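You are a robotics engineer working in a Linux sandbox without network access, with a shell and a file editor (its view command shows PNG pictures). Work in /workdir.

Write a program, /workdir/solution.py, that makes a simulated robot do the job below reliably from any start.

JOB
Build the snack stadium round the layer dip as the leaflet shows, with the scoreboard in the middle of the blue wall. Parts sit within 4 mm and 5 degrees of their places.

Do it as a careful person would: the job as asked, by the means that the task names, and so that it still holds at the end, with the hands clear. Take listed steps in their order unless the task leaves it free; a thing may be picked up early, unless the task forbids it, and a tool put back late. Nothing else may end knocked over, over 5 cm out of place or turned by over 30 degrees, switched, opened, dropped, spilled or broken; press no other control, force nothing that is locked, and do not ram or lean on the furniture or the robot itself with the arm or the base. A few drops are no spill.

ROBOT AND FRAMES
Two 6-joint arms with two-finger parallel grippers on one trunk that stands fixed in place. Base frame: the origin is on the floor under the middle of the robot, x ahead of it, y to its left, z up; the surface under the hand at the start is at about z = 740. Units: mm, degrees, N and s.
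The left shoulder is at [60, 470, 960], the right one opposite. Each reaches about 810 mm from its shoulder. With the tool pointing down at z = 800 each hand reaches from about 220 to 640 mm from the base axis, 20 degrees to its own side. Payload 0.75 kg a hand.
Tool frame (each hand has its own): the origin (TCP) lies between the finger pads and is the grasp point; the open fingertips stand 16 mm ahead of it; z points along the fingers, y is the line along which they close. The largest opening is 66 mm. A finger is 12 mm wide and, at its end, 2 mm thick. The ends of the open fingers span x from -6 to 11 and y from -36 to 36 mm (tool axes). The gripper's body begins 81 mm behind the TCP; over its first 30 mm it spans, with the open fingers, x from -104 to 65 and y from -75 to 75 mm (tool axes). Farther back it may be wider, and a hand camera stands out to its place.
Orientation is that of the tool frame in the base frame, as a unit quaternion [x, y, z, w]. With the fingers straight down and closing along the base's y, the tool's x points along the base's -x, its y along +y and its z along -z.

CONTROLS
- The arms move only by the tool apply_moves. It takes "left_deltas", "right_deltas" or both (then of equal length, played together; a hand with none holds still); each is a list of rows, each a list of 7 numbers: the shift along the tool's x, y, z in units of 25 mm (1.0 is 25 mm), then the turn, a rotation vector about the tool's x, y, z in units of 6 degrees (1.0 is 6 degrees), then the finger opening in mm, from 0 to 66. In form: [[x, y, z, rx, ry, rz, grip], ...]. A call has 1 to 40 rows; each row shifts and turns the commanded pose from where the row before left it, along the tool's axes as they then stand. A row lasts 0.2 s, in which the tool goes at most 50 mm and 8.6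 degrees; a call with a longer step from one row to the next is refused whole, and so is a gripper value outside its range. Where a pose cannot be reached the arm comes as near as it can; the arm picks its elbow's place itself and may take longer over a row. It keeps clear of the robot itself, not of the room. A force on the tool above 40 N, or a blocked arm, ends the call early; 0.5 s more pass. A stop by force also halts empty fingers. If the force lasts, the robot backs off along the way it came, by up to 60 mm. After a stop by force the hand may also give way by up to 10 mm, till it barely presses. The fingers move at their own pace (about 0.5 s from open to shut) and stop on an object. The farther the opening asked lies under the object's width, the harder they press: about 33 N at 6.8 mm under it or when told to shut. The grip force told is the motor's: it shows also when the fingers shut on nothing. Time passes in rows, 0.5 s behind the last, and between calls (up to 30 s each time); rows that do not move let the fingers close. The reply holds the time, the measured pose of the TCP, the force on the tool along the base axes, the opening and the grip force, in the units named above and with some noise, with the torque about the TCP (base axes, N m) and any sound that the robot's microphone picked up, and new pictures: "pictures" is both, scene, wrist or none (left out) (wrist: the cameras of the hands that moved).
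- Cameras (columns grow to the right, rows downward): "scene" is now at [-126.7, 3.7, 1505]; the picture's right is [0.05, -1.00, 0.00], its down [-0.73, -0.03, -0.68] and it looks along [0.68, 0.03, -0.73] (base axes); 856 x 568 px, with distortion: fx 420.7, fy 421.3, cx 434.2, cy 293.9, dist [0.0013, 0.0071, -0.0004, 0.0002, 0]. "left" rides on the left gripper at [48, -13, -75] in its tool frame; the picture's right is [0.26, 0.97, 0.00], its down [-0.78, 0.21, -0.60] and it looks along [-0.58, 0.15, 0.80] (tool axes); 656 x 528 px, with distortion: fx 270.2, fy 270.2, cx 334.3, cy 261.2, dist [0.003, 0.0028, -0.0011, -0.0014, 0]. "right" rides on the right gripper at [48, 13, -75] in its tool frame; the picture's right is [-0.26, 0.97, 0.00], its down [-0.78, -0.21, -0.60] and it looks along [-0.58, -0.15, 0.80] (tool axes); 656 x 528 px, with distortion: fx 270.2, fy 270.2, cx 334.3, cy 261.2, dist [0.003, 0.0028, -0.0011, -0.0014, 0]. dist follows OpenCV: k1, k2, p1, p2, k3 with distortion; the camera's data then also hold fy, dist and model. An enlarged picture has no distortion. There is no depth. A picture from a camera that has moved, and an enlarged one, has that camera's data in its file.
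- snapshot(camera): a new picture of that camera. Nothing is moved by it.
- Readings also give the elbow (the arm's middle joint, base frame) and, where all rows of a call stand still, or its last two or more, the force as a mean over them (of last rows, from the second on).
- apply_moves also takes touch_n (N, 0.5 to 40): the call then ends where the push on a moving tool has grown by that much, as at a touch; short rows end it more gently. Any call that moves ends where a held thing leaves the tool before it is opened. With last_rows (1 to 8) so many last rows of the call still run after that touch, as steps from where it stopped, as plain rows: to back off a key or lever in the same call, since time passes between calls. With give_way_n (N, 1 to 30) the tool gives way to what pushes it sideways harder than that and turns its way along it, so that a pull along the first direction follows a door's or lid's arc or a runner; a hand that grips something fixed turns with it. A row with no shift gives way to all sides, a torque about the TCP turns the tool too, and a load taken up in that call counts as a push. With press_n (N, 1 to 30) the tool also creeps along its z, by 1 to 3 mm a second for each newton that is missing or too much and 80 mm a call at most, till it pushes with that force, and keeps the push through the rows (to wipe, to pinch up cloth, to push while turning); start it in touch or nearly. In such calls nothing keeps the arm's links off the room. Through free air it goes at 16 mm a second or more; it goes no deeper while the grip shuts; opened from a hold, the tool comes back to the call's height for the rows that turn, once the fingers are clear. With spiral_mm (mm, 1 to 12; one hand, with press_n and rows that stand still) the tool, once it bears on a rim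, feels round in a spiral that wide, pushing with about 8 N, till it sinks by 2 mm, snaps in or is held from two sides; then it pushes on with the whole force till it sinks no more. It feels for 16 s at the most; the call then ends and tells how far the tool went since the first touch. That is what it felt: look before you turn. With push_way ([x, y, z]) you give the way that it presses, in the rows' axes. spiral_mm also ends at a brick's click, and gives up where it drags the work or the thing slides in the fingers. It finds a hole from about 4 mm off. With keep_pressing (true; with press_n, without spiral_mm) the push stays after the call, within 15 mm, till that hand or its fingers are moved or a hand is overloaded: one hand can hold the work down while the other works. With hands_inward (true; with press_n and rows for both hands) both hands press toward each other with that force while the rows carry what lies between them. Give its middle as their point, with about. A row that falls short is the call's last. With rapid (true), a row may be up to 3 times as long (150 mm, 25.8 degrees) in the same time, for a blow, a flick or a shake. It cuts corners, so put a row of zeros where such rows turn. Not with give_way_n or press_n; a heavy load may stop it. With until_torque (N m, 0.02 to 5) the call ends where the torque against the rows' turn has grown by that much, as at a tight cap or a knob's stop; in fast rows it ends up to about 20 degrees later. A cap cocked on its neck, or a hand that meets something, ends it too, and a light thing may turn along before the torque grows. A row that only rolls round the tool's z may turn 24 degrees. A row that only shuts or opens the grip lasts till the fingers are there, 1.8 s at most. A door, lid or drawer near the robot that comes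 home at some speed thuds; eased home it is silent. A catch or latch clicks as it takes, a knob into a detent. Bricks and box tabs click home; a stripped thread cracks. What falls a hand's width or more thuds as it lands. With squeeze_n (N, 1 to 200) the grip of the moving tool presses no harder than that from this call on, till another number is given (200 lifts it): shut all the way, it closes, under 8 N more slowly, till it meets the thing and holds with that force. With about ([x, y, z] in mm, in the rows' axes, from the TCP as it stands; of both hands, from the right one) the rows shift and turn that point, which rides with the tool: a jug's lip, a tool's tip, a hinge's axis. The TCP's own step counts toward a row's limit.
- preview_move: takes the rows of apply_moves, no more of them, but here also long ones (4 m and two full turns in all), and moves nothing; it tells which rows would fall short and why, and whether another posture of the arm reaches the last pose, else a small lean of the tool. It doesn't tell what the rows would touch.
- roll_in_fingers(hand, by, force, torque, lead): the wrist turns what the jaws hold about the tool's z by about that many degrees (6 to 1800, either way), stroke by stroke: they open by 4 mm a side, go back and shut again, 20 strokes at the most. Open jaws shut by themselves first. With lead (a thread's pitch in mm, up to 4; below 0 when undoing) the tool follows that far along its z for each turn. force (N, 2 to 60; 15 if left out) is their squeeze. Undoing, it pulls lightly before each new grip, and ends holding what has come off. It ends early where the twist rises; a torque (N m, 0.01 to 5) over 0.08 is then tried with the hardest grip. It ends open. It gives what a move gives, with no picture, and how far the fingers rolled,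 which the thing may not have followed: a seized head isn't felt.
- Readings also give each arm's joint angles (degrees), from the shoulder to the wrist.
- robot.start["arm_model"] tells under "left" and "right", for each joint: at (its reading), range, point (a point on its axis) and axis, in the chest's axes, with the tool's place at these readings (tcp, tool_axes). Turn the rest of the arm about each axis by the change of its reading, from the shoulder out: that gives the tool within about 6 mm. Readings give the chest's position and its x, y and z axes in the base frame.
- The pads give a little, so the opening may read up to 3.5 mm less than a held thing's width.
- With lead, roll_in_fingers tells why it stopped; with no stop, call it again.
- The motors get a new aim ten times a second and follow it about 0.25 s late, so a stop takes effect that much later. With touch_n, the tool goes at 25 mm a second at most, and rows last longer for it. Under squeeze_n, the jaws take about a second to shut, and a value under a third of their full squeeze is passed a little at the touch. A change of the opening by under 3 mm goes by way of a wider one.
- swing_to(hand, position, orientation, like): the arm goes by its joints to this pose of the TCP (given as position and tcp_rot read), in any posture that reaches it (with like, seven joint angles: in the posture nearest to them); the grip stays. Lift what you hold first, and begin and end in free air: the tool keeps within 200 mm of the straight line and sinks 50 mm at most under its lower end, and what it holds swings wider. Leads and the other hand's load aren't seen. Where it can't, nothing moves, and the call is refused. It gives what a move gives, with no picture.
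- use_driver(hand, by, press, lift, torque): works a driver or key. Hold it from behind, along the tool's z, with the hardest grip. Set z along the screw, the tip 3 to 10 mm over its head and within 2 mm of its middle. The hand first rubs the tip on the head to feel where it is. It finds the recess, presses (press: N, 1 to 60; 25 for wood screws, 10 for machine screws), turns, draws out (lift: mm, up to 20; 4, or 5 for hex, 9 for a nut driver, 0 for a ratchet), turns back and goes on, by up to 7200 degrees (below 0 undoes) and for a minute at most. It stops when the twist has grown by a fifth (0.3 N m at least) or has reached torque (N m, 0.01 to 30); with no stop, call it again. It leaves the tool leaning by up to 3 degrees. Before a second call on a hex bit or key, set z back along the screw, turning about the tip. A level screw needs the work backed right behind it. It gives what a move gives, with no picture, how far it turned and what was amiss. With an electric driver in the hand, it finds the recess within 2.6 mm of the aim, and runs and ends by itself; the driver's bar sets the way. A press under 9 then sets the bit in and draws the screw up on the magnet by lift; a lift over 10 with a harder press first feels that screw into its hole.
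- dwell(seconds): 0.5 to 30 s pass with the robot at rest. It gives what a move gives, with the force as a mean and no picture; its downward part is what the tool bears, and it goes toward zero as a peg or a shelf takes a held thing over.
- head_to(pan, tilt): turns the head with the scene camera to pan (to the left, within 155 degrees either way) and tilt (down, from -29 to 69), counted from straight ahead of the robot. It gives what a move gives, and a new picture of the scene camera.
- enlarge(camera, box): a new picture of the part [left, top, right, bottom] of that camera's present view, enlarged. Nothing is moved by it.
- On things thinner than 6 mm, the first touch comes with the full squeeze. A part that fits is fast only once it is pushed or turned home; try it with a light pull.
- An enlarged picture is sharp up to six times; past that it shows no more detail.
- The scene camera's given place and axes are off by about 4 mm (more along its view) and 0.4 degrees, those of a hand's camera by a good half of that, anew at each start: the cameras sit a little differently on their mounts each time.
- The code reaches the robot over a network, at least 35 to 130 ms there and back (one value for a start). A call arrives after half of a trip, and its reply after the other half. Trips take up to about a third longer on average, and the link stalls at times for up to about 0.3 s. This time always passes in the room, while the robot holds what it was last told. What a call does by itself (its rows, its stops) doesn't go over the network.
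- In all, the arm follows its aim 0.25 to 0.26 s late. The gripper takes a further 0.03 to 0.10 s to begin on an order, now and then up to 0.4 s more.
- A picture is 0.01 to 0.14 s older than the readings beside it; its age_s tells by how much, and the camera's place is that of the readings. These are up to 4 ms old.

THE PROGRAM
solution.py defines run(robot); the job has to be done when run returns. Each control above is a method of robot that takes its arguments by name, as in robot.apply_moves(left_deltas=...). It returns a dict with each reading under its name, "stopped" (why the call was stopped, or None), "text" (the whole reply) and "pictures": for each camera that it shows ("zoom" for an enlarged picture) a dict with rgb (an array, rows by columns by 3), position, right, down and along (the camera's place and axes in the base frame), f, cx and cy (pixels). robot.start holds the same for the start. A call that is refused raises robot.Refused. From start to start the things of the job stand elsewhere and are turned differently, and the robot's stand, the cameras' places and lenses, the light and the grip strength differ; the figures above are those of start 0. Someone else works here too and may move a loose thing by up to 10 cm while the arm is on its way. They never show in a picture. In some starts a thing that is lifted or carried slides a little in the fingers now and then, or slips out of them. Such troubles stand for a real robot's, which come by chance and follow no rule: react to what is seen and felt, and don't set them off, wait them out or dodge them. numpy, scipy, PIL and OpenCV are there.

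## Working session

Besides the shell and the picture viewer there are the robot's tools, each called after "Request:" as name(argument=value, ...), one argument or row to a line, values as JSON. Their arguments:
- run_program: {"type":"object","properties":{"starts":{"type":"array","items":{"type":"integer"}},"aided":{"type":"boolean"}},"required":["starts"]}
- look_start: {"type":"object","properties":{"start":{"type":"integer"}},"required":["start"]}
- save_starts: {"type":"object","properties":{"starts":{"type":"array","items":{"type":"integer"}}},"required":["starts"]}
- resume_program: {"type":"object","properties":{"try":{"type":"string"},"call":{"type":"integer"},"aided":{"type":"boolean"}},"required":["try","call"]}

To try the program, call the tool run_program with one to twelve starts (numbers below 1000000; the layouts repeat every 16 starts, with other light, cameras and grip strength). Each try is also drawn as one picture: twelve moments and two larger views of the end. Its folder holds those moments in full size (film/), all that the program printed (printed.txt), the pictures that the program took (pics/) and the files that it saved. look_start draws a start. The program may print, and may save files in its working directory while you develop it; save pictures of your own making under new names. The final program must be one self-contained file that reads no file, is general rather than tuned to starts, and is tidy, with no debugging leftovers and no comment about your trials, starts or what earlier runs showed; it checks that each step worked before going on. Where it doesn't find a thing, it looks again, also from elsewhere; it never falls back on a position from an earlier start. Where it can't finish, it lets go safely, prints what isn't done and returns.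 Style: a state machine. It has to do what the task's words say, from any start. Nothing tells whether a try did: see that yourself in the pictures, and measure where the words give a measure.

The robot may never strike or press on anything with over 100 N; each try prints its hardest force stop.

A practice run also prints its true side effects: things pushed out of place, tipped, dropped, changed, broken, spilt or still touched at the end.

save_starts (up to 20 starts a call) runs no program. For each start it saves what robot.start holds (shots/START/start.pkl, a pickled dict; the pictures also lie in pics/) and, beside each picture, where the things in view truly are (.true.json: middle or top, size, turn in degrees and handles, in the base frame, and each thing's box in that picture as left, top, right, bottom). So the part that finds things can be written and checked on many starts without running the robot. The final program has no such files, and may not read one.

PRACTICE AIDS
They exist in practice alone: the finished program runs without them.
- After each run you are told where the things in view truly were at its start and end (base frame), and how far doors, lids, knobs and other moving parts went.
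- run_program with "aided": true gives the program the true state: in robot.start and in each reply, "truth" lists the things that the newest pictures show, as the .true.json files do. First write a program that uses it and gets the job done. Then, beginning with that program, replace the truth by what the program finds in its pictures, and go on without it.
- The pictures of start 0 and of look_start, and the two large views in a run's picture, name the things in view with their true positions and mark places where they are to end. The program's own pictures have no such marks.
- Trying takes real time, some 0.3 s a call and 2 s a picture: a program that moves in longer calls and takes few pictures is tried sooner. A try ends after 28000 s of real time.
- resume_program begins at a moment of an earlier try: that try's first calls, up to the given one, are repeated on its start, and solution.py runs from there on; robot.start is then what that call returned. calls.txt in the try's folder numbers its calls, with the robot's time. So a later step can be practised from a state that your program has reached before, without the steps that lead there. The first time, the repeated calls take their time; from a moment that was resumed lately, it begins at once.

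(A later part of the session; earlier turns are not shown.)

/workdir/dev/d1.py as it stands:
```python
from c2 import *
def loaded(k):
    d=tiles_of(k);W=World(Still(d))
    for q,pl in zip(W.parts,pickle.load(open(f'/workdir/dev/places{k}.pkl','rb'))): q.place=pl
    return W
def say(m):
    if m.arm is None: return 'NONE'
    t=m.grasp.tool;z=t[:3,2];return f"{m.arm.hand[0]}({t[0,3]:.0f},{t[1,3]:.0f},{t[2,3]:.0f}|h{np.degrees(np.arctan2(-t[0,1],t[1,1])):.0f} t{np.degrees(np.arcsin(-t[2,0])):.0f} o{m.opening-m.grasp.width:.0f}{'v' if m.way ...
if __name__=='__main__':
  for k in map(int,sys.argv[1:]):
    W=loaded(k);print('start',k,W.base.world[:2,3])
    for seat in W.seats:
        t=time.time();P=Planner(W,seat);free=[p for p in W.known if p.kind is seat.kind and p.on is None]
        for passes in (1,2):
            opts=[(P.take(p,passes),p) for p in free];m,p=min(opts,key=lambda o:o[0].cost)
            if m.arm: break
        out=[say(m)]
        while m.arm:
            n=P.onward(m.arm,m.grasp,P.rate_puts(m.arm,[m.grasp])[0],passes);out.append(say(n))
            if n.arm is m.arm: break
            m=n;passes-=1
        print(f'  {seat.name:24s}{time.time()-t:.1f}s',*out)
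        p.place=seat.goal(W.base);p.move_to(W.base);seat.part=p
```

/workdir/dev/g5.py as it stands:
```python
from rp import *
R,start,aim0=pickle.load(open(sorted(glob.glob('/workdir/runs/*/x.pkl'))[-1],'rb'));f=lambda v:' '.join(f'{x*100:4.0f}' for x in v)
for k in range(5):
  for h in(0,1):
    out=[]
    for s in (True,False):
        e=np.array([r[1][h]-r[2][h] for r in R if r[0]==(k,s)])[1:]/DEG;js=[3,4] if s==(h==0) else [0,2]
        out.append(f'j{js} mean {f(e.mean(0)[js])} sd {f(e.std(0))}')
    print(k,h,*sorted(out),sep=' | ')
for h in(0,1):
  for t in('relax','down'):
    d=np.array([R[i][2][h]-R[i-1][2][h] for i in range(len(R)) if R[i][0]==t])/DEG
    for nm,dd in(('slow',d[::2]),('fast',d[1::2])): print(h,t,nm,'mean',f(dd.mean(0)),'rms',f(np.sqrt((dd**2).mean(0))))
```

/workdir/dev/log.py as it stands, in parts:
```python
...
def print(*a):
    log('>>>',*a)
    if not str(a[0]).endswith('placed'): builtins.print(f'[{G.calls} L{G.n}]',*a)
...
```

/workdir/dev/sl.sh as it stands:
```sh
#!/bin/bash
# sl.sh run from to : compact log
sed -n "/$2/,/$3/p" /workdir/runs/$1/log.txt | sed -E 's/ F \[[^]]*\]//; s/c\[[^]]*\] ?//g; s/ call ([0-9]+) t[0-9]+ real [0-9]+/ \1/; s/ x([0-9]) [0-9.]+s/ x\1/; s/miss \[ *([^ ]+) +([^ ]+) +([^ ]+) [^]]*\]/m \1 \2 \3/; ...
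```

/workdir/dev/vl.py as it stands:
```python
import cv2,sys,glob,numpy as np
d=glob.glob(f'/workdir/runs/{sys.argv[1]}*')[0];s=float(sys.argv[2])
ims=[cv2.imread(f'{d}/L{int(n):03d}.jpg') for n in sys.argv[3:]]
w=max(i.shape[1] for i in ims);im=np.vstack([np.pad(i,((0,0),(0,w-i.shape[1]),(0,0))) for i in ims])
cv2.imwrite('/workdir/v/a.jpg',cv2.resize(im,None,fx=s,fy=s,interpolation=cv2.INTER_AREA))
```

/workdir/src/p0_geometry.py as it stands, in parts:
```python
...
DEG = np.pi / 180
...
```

Request:
run_program(
  starts=[14],
)

```text
start 14: the program ran to its end; ended at 186 s after 134 calls; force stops 0; side effects: none; picture: runs/018_start14/film.png
truly, at the start (base frame, mm): stadium base middle [426.0, -12.0, 750.0], turned -91.0 degrees; layer dip dish middle [312.0, -339.0, 770.0], turned -83.0 degrees; red snack tray middle [422.0, -344.0, 761.0], turned -89.0 degrees; blue snack tray middle [487.0, -325.0, 761.0], turned -90.0 degrees; white snack tray middle [556.0, -282.0, 761.0], turned -96.0 degrees; black snack tray middle [567.0, -422.0, 761.0], turned -91.0 degrees; red stadium wall middle [496.0, 436.0, 778.0], turned -13.0 degrees; blue stadium wall middle [488.0, 401.0, 778.0], turned -13.0 degrees; white stadium wall middle [480.0, 366.0, 778.0], turned -13.0 degrees; white stadium wall middle [471.0, 331.0, 778.0], turned -13.0 degrees; corner post middle [337.0, 543.0, 782.0], turned 57.0 degrees; corner post middle [299.0, 305.0, 782.0], turned 80.0 degrees; corner post middle [607.0, 98.0, 782.0], turned 131.0 degrees; corner post middle [302.0, 450.0, 782.0], turned -61.0 degrees; goal post middle [293.0, 237.0, 808.0], turned -87.0 degrees; orange pennant middle [460.0, 222.0, 792.0], turned -87.0 degrees
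truly, at the end (base frame, mm): stadium base middle [426.0, -12.0, 750.0], turned -91.0 degrees; layer dip dish middle [312.0, -339.0, 770.0], turned -83.0 degrees; red snack tray middle [422.0, -344.0, 761.0], turned -89.0 degrees; blue snack tray middle [487.0, -325.0, 761.0], turned -90.0 degrees; white snack tray middle [556.0, -282.0, 761.0], turned -96.0 degrees; black snack tray middle [567.0, -422.0, 761.0], turned -91.0 degrees; red stadium wall middle [496.0, 436.0, 778.0], turned -13.0 degrees; blue stadium wall middle [488.0, 401.0, 778.0], turned -13.0 degrees; white stadium wall middle [480.0, 366.0, 778.0], turned -13.0 degrees; white stadium wall middle [471.0, 331.0, 778.0], turned -13.0 degrees; corner post middle [337.0, 543.0, 782.0], turned 57.0 degrees; corner post middle [299.0, 305.0, 782.0], turned 80.0 degrees; corner post middle [607.0, 98.0, 782.0], turned 131.0 degrees; corner post middle [302.0, 450.0, 782.0], turned -61.0 degrees; goal post middle [293.0, 237.0, 808.0], turned -87.0 degrees; orange pennant middle [460.0, 222.0, 792.0], turned -87.0 degrees
```

```bash
cd /workdir/dev; python3 g5.py; cd ..; dev/sl.sh 014_start9 "ERRAND goal" "ROUTE call 4[34]" | cut -c1-260 | grep -v "^ [A-Z]* [0-9]*$"
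```

```text
0 | 0 | j[0, 2] mean   17  -35 sd   12    1   17    5    9   13 | j[3, 4] mean   31   18 sd    5    3   16    9   21   20
0 | 1 | j[0, 2] mean   26    3 sd    8    6   12   12    7   24 | j[3, 4] mean   21   39 sd    1    3    2   13   13   22
1 | 0 | j[0, 2] mean    7  -19 sd    6    1   31    8   22    5 | j[3, 4] mean   45    4 sd    2    3   10   14   12   14
1 | 1 | j[0, 2] mean   19  -23 sd   17    4   12   17    7   30 | j[3, 4] mean   23   35 sd    1    2    3   10   14   12
2 | 0 | j[0, 2] mean   -0   18 sd    8    1   18   10   12   10 | j[3, 4] mean   45  -19 sd    3    2   15   10   24   12
2 | 1 | j[0, 2] mean    6   14 sd    7    1   17    8   10   12 | j[3, 4] mean   19   39 sd    2    2    6   12   26   15
3 | 0 | j[0, 2] mean  -18  -21 sd   10    1   30    8   15   13 | j[3, 4] mean   18  -45 sd    5    3   20    9    8   13
3 | 1 | j[0, 2] mean    2  -29 sd   12    2   12   13   16   24 | j[3, 4] mean   -7    9 sd    2    2    5    9   12   11
4 | 0 | j[0, 2] mean  -21   31 sd   10    2   39    9   20   12 | j[3, 4] mean   52  -12 sd    4    1   16   15   13   11
4 | 1 | j[0, 2] mean   17   17 sd   12    2   22    5   20   16 | j[3, 4] mean    0   89 sd    4    3   11   15   20   16
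0 relax slow mean    3   15   -9  -15   46   25 rms    5   20   30   19   59   28
0 relax fast mean    5   27  -10   -4   47   21 rms    8   30   23    7   57   24
0 down slow mean   11  117    3   -7   -3    8 rms   15  119   19   18   30   23
0 down fast mean    6  107    1  -11   -1    8 rms    9  108    6   14   17   13
1 relax slow mean   -1   16    0    2  -34   -8 rms    3   19    1    5   38   12
1 relax fast mean    0   22   -0    1  -29  -12 rms    2   22    4    5   32   17
1 down slow mean    1  123    3    2  -38  -16 rms    3  124    4   13   43   26
1 down fast mean   -1  129   -1    2  -34  -15 rms    2  130    3    8   35   22
ERRAND goal post[424 181.]->left goal post cpu2 l(0,-27,106|h90 t20 o16v)6.1
 r n19 m 0.1 -0.4 -0.3; l n19 m 1.2 -1.2 3.1;
 L62 x1 goal post 0.82x238/0.87x240 [0.3 -0.1 0.1 -0.1 0 0] | l[0.7 0.8 -0.7]w24.4
 l n6 m 2.2 -0.1 1.3;
 L63 x1 goal post 0.85x245/0.84x163 [0.2 0 0 -0.1 -0.2 -0.1] | l[-0.4 0.2 -0.7]w24.4
 l n3 m -0.1 -0.1 -2.3; l n3 m -0.4 0.7 -1.2; l n9 m 0.7 1.5 1.; l n3 m -0.6 -0.4 -0.9; l n3 m 0 -0.8 0.3;
 l n8 m -0.3 0.4 -1.;
 L64 x2 goal post 0.82x99/0.87x116 [5.8 -0.5 -8.3 0.8 7.6 -3.8] | l[0.2 -1.2 -0.1]w4.5
 route l(2,-32,97|h87 t27 o16v)4.2 [472.1 9.5 749]
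 l n15 m -1.2 0.6 -2.5;
 L65 x1 goal post 0.89x99/0.75x28 [-0.1 0.2 0.7 -0.1 -0.1 1.2] | base 0.82x260/0.83x260 [-0.1 0 0 0 0 0] | l[-0.1 0.4 -0.5]w4.5ERR[-0.6 -1.3 135.7 -0.1 0.3 -0.8]
 l n13 m -0.7 -1.6 -3.6;
 L66 x3 goal post 0.85x99/0.00x0 [0 0.1 -0.3 -0.1 0.1 0.4] | base 0.69x235/0.72x112 [0.2 0 0 0 0 0] | l[0 0.1 0.3]w4.5ERR[1.3 -1.2 20.8 -0.4 0.6 -0.9]
 l n4 m -3.5 -3.6 1.7 [4.3 16.4 16.5]; l n4 m 0.8 -3.8 3.8 [4.6 18.5 18.7]; l n4 m 0.8 -0.8 3.6 [1.8 18.2 18.4]; l n4 m 0.1 -1.2 3.1 [1.4 17.8 17.9]; l n3 m -0.4 -2.1 2.7 [2.8 17.3 17.4]; l n3 m -0.6 -1.8 2.4 [2.3 17.1 17.1];
 L67 x3 goal post 0.86x98/0.00x0 [-0.3 3.1 0.8 -1.9 -1.3 -3] | base 0.70x225/0.73x110 [0.1 0 0 0 0 0] | l[0.1 -0.2 0.3]w4.5ERR[-0.5 0.8 16.9 1.6 0.1 3.2]
 l n8 m -0.4 1.5 1.9 [1.8 16.4 16.4]; l n3 m 0.8 -0.6 1.9 [1.1 16.4 16.5]; l n3 m -6.2 -4.1 -1.9 [6.3 12.4 12.6]; l n4 m -5.5 -2.2 -1.5 [6.2 12.6 12.8]; l n4 m -3.3 -2.9 -0.7 [4.3 13.6 13.8]; l n4 m -1.4 -3.1 0.2 [3.9 14.7 14.8];
 L68 x3 goal post 0.87x101/0.00x0 [-4.5 4.3 -1.6 -2.9 -4.5 -8.3] | base 0.66x259/0.74x115 [0.1 0 0 0 0 0] | l[0 -0.1 0.1]w4.5ERR[0 2.8 18.3 4.6 -1.8 8.5]
 l n17 m 2.9 0.4 3.6 [4.1 18.3 18.5]; l n4 m -0.4 -0.8 2 [0.9 16.6 16.7]; l n3 m -0.8 -0.8 1.6 [0.9 16.2 16.2]; l n3 m -2.2 -1 0.4 [2.6 14.8 14.8]; l n3 m -1.9 -1.7 0.4 [2.3 14.8 14.9]; l n3 m -1.4 -1.5 0.5 [1.8 15.1 15.1];
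 L69 x3 goal post 0.78x95/0.95x17 [-8.4 4 0.8 -1.4 -6.5 -4.9] | base 0.65x260/0.70x148 [0.2 -0.1 0 0 0 0] | l[-0.2 -0.1 0.2]w4.5ERR[0 7.3 17.7 6.4 -2 4.7]
 l n14 m -1.7 -1.1 -1.3 [1.6 13.2 13.2]; l n3 m 0.6 1.6 -0.2 [2 14.1 14.2]; l n3 m 2.4 2.9 -0.1 [3.7 14.3 14.4]; l n3 m 1.4 1.2 -1.1 [1.9 13.5 13.6]; l n3 m -1.5 -1.7 -3.1 [1.9 11.4 11.4]; l n3 m 0.4 1.8 -2.1 [2 12.1 12.2];
 L70 x3 goal post 0.50x87/0.42x56 [0 0 0 0 0 0.] | base 0.60x205/0.74x163 [0 0 0 0 0 0.] | l[0 0 0.]w4.5ERR[-1.9 -0.8 12.1 -0.6 0 0.3]
>>> ALIGN: the goal post does not show where it should be
 L71 x3 goal post 0.66x77/0.48x54 [-15.2 6.3 0.4 -2.6 -10.9 -3.8] | l[-0.6 0.4 -0.6]w4.5
 l n18 m 3.8 3.3 -10.4;
```

```bash
cd /workdir; python3 dev/vl.py 014_start9 0.8 64 67
```

```text
(no output)
```

View /workdir/v/a.jpg

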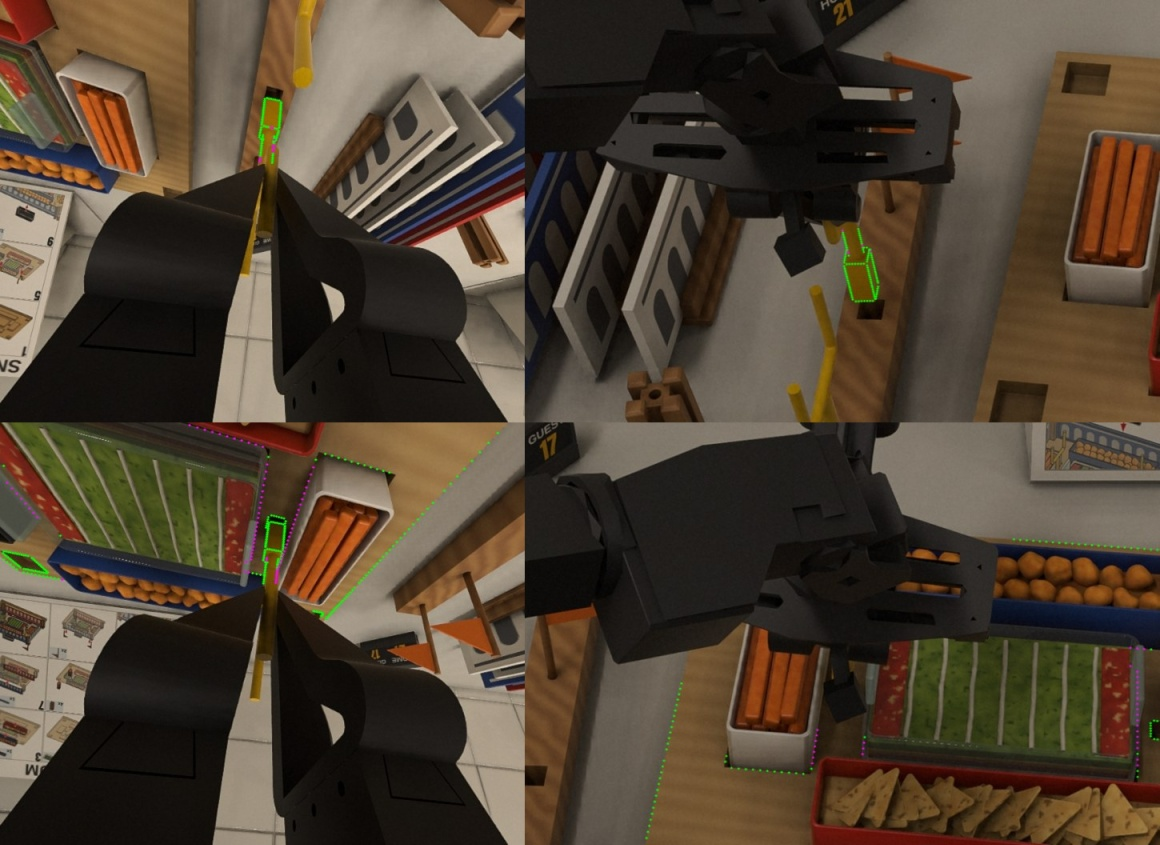

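```bash
cd /workdir/dev; cat > g6.py <<'EOF'
from rp import *
L=pickle.load(open(f'/workdir/runs/014_start9/log.pkl','rb'));f=lambda v:' '.join(f'{x*100:4.0f}' for x in v)
S=[s for s in L['sends'] if s[2]=='left' and 385<s[0]<412]
for c,st,h,aims,q0,q1,load,t,F,le in S: print(c,st[:3],len(aims),'e',f((aims[-1]-q1)/DEG),'dq',f((q1-q0)/DEG),F)
print(q1/DEG)
EOF
python3 g6.py
```

```text
387 GRA 3 e   -7 -165  -10  -29   24   48 dq   -9    1   62  -10  -68   42 [6.6, -7.5, -0.5]
388 GRA 3 e   37 -185  -92  -37   42   28 dq    0   -4  -24   -8   67   20 [1.0, -1.0, -7.4]
389 GRA 9 e   25  -51    9  -34  -32   49 dq   11  411  229  280 -598 -431 [1.6, -1.6, 4.7]
390 GRA 3 e   -9  -59    7    1  -13    4 dq   -8   12   21  -43  -69   68 [1.2, -2.2, 4.2]
391 GRA 3 e  -10 -190  -75    1   35  -17 dq   -2   -5  -19    3   21   23 [3.4, -3.7, -5.9]
392 GRA 2 e  -10 -187  -72    0   27  -18 dq    0   -4   -3    0    8    1 [0.1, 0.8, -0.5]
393 LIF 8 e  -13 -195  -87    5   41  -12 dq    3 -376 -197 -251  540  349 [0.8, -0.7, -8.3]
396 CAR 15 e  -14  -23 -162   34   77   41 dq -1020 2325 -5618  129 2966  676 [-11.1, 17.5, -4.8]
399 CAR 13 e   -4  -70   26   44    6  -51 dq  -10  496 1330  332 -1665 -826 [1.5, -2.4, 4.8]
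402 ALI 4 e   95  -39   23    6   10  -27 dq  -48   -4  128  110 -153 -215 [2.9, -9.0, 9.5]
403 ALI 4 e  103  -45  -63    1    5    0 dq   42   21  -78  -32    5   56 [-11.6, 14.8, 4.2]
404 ALI 4 e   96 -192    6    7   44   21 dq   22  -50   93  -11  -39  -72 [9.6, -19.4, -0.5]
405 ALI 4 e   -3  -29  -64  -12   58   37 dq  -18   28  -42   23   58    4 [-7.0, 10.9, 4.5]
406 ALI 3 e  113  -10   12   -7   30   15 dq   -6   -4   19   -3  -39   58 [2.4, -8.2, 11.1]
407 ALI 3 e  131    9   19  -18   66    9 dq    0    1   -0   -4   12   -3 [0.7, -6.3, 10.9]
410 ALI 8 e  134 -155  -11  -38    7   68 dq  102  -58   50 -273  -71  481 [4.5, -12.2, 1.6]
411 ALI 3 e  124   22  -52  -13   19   29 dq   12   23  -42  -44  -33   89 [-10.9, 12.4, 9.3]
[-56.31  43.4   65.07  24.97  56.59 -56.43]
```

```bash
cd /workdir; ls; wc -l src/*.py dev/*.py; cat dev/mk.sh
```

```text
dev
lay.py
pics
runs
shots
solution.py
src
start0
v
    96 src/p0_geometry.py
   119 src/p1_shapes.py
   132 src/p2_parts.py
   287 src/p3_vision.py
    92 src/p3b_search.py
    95 src/p4_kinematics.py
    82 src/p4b_gripper.py
   227 src/p5_arm.py
   152 src/p5b_kit.py
   310 src/p6_world.py
    88 src/p7_motion.py
   162 src/p7b_planner.py
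   196 src/p7c_foreman.py
   434 src/p8_builder.py
    13 dev/a1.py
    44 dev/a10.py
    24 dev/a11.py
    19 dev/a2.py
    54 dev/a3.py
    26 dev/a4.py
     9 dev/a5.py
    24 dev/a6.py
    21 dev/a7.py
    17 dev/a8.py
     8 dev/a9.py
     8 dev/b1.py
    17 dev/b10.py
    12 dev/b11.py
    10 dev/b12.py
    19 dev/b13.py
    20 dev/b14.py
    12 dev/b2.py
     8 dev/b3.py
    17 dev/b4.py
    24 dev/b5.py
    33 dev/b6.py
     9 dev/b7.py
     4 dev/b8.py
    15 dev/b9.py
    12 dev/c1.py
    22 dev/c2.py
    17 dev/c3.py
    23 dev/d1.py
    15 dev/d2.py
     9 dev/d3.py
    16 dev/d4.py
    25 dev/d5.py
    16 dev/d6.py
    34 dev/dry.py
    18 dev/e1.py
    31 dev/e2.py
    30 dev/e3.py
    56 dev/e4.py
   152 dev/e5.py
    55 dev/e6.py
    26 dev/e7.py
    14 dev/e8.py
     4 dev/ed.py
    59 dev/edit.py
    41 dev/explib.py
     4 dev/f1.py
    80 dev/fake.py
    10 dev/g1.py
    16 dev/g2.py
    12 dev/g3.py
    10 dev/g4.py
    13 dev/g5.py
     5 dev/g6.py
    36 dev/kin.py
   103 dev/lib.py
   106 dev/log.py
    12 dev/pano.py
    15 dev/plot.py
    34 dev/rp.py
     1 dev/stop1.py
     7 dev/t0.py
    15 dev/t1.py
    14 dev/view.py
     5 dev/vl.py
    27 dev/x1.py
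    96 dev/xlib.py
  4235 total
#!/bin/bash
cd /workdir; cat src/p*.py "$@" > solution.py
```

```bash
cd /workdir; cat src/p5_arm.py
```

```text
# ---------------------------------------------------------------------------
# An arm: its calibration, its friction and its moves
# ---------------------------------------------------------------------------

# Expected sizes of the joints' offsets, their sag for each N m, the camera's slip on its mount,
# the shift and tilt of the arm's stand, and the errors in the two long links.
ERROR_SIZES = np.r_[np.array([1, 1, 1.5, 2, 2, 3]) * DEG, np.array([0, 0.1, 0.2, 0.4, 0.4, 0]) * DEG,
                    np.full(3, 1.5), np.full(3, 0.25 * DEG), (7.0, 7.0, 4.0), np.array([0.6, 0.6, 0]) * DEG,
                    np.full(2, 1.5)]
ROW_LIMIT = (49.0, 8.4)
FINEST_STEP = np.array([0.015, 0.015, 0.02, 0.04, 0.04, 0.08]) * DEG


class Setback(Exception):
    """A step did not work out."""


class Arm:
    def __init__(self, robot, hand):
        self.robot, self.hand = robot, hand
        self.side = 1 if hand == "left" else -1
        self.linkage = Linkage(robot.start, hand)
        first = Picture(robot.start["pictures"][hand])
        self.white = first.white
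        self.mount = inverse(self.linkage.home) @ first.told
        self.assume(np.zeros(len(ERROR_SIZES)))
        self.grip = 66.0
        self.load = 0.0
        self.note(robot.start)
        self.aim, self.synced = self.q.copy(), False
        self.parked = pose((330, 640 * self.side, 1100), tool_turn(0))
        self.learned = np.zeros((2, 6))

    def note(self, reply):
        self.reply = reply
        self.q = self.linkage.read(reply, self.hand)
        self.width = reply[self.hand + "_gripper_width"]

    def torques(self, q):
        """The pull of gravity on each joint, in N m."""
        tool, points, axes = self.linkage.links(q)
        masses = ((0.4 * points[1] + 0.6 * points[2], 0.8, 2), (0.5 * (points[2] + points[3]), 0.85, 3),
                  (points[3] + 80 * tool[:3, 2], 0.85, 6), (tool[:3, 3], self.load, 6))
        result = np.zeros(6)
        for place, mass, count in masses:
            lever = place - points[:count]
            result[:count] += (lever[:, 0] * axes[:count, 1] - lever[:, 1] * axes[:count, 0]) * mass * 9.81e-3
        return result

    def assume(self, errors):
        self.errors = errors
        self.eye = nudged(self.mount, errors[12:18])
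        shoulder = pose(self.linkage.shoulder)
        self.stand = nudged(shoulder, errors[18:24]) @ inverse(shoulder)
        self.model = copy.copy(self.linkage)
        self.model.upper += errors[24]
        self.model.fore += errors[25]

    def bend(self, q):
        return self.errors[:6] + self.errors[6:12] * self.torques(q)

    def pose_at(self, q):
        """Where the tool truly is when the motors read q."""
        return self.stand @ self.model.forward(q + self.bend(q))

    def angles_for(self, tool):
        q = self.model.solve(inverse(self.stand) @ tool)
        return q - self.bend(q - self.errors[:6])

    def reach(self, tool):
        q = self.angles_for(tool)
        if not np.isfinite(q).all():
            raise Setback(f"the {self.hand} arm cannot reach that far")
        return q

    @property
    def world(self):
        return self.pose_at(self.q)

    def link_solids(self, q):
        """The forearm and the upper arm, each as a box and its pose."""
        _, joints, axes = self.model.links(q + self.errors[:6])
        solids = []
        for a, b, half in ((joints[3], joints[2], 34), (joints[2], joints[1], 70)):
            along = unit(b - a)
            frame = pose(a, np.column_stack([np.cross(axes[1], along), axes[1], along]))
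            solids.append((box(half, 45, (-25, np.linalg.norm(b - a) + 30))[None], self.stand @ frame))
        return solids

    def solids(self):
        return [(hand_boxes(self.width, self.side), self.world), *self.link_solids(self.q)]

    def finger_pieces(self):
        return [carry(self.world, piece) for piece in finger_pieces(self.width)]

    def pieces(self):
        """Convex pieces of the fingers, the hand and the two long links, in the world."""
        solids = [(body_boxes(self.side), self.world), *self.link_solids(self.q)]
        return self.finger_pieces() + [carry(place, corners_of(block)) for boxes, place in solids for block in boxes]

    def strain(self, tools):
        """How awkward poses are for the arm: 0 for easy ones, infinite for those it cannot take."""
        q = (self.model.solve(inverse(self.stand) @ tools) - self.errors[:6]) / DEG
        wrist = tools[..., :2, 3] - self.linkage.hand * tools[..., :2, 2] - self.linkage.shoulder[:2]
        bend = q[..., 2] - 90 + self.linkage.kink / DEG
        needs = np.array([(42 - bend) / 27, (35 - q[..., 4]) / 23, (q[..., 4] - 108) / 14, (np.abs(q[..., 3]) - 80) / 55,
                          (np.abs(q[..., 5]) - 145) / 24, (230 - np.linalg.norm(wrist, axis=-1)) / 70,
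                          (np.abs(q[..., 1] + 17) - 76) / 10])
        return np.where((needs < 1).all(0), 4 * (np.maximum(needs, 0) ** 3).sum(0), np.inf)

    def eased(self, tool, most=200.0):
        """The pose drawn in, or pushed out, as far as the arm needs."""
        if self.strain(tool) < 2.5:
            return tool
        inward = unit((self.linkage.shoulder - tool[:3, 3]) * (1, 1, 0))
        steps = np.linspace(-most, most, 81)
        options = shifted(tool, np.outer(steps, inward))
        return options[np.argmin(np.clip(self.strain(options), 2.5, 1e3) + np.abs(steps) / 10)]

    def calibrate(self, views):
        """Fit the arm's errors to views: (angles, the camera's pose as seen, its covariance)."""
        slack = np.diag(np.r_[np.full(3, 0.15), np.full(3, 0.04 * DEG)] ** 2)
        weights = [np.linalg.inv(np.linalg.cholesky(0.1 * covariance + slack)) for _, _, covariance in views]

        def misses(values):
            self.assume(values * ERROR_SIZES)
            return np.concatenate([weight @ twist_between(self.pose_at(q) @ self.eye, camera)
                                   for (q, camera, _), weight in zip(views, weights)] + [values])

        values = least_squares(misses, np.zeros(len(ERROR_SIZES)), max_nfev=8).x
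        return np.linalg.norm(misses(values)[:6 * len(views)].reshape(-1, 6), axis=1)

    def band(self, q):
        """How far the aim must lie below and above each joint for it to move."""
        pull = self.torques(q)
        half = np.array([0.14, 0.12 + 0.10 * abs(pull[1]), 0.40, 0.2, 0.2, 0.16])
        middle = -pull * np.array([0, 0.04, 0.04, 0.1, 0.1, 0])
        return np.array([middle - half, middle + half]) * DEG + self.learned

    def sync(self, q):
        """Swing to these angles, which also makes the robot's aim known."""
        tool = self.linkage.forward(q)
        like = np.insert(q * self.linkage.sign / DEG, 2, 0.0)
        self.note(self.robot.swing_to(hand=self.hand, position=tool[:3, 3].tolist(), like=like.tolist(),
                                      orientation=Rotation.from_matrix(tool[:3, :3]).as_quat().tolist()))
        self.aim, self.synced = q.copy(), True

    def rows(self, aims):
        rows, last = [], self.aim
        for aim in aims:
            count = 1
            while True:
                tools = [self.linkage.forward(q) for q in np.linspace(last, aim, count + 1)]
                if all((np.array(gap_between(a, b)) < ROW_LIMIT).all() for a, b in zip(tools, tools[1:])):
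                    break
                count += 1
            rows += [row_between(a, b, self.grip) for a, b in zip(tools, tools[1:])]
            last = aim
        return rows

    def send(self, aims):
        """Play aims for the joints; after an early stop the robot's aim is only roughly known."""
        rows = self.rows(aims)
        while rows:
            part, rows = rows[:40], rows[40:]
            self.note(self.robot.apply_moves(**{self.hand + "_deltas": part}, pictures="none"))
            if self.reply["stopped"]:
                self.aim, self.synced = self.q.copy(), False
                raise Setback(f"the {self.hand} arm stopped: {self.reply['stopped']}")
        self.aim = aims[-1].copy()

        self.grip = opening
        self.send([self.aim] * 2)

    def relax(self):
        """Stop pressing, without moving."""
        self.send([self.q + self.band(self.q).mean(0)])

    def follow(self, path, learn=True):
        """Go through joint angles, with the aim leading each joint by its friction."""
        start, aims = self.q, []
        last, lead, way = self.q, self.aim - self.q, np.zeros(6)
        for q in path:
            low, high = self.band(q)
            moving = np.abs(q - last) > FINEST_STEP
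            way, last = np.where(moving, np.sign(q - last), way), np.where(moving, q, last)
            lead = np.where(way > 0, high, np.where(way < 0, low, lead))
            aims.append(last + lead)
        self.send(aims)
        if learn:
            stuck = (self.q - start) * way < FINEST_STEP / 2
            short = np.clip(last - self.q + stuck * way * FINEST_STEP, -0.5 * DEG, 0.5 * DEG)
            self.learned = np.clip(self.learned + np.array([way < 0, way > 0]) * short, -1.2 * DEG, 1.2 * DEG)

    def paced(self, corners, speed=1.0):
        """Rows along a line through joint angles that start and end gently."""
        corners = np.array([self.q, *corners])
        fine = np.concatenate([np.linspace(a, b, 8, endpoint=False) for a, b in zip(corners, corners[1:])]
                              + [corners[-1:]])
        tools = [self.linkage.forward(q) for q in fine]
        steps = [(np.array(gap_between(a, b)) / ROW_LIMIT).max() / 0.85 for a, b in zip(tools, tools[1:])]
        run = np.r_[0, np.cumsum(steps)] + 1e-9 * np.arange(len(fine))
        marks = [run[-1]]
        while marks[-1] > 0:
            marks.append(marks[-1] - min(speed, 0.03 + 1.2 * (run[-1] - marks[-1]), 0.25 + 0.5 * marks[-1]))
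        return np.column_stack([np.interp(marks[-2::-1] + marks[:1], run, joint) for joint in fine.T])

    def swing(self, corners, speed=1.0):
        self.follow(self.paced(corners, speed))

    def line(self, *tools, speed=0.3):
        """Go through poses in straight lines."""
        path = []
        for start, end in zip((self.world, *tools), tools):
            twist = twist_between(start, end)
            count = int(np.linalg.norm(twist[:3]) / 15) + 1
            path += [self.reach(nudged(start, twist * k / count)) for k in range(1, count + 1)]
        self.swing(path, speed)

    def settle(self, tool, tolerance, tries=3):
        """Correct in free air till the tool is within a tolerance, in mm and degrees."""
        for _ in range(tries):
            if max(gap_between(self.world, tool)) > tolerance:
                self.line(tool, speed=0.2)
```

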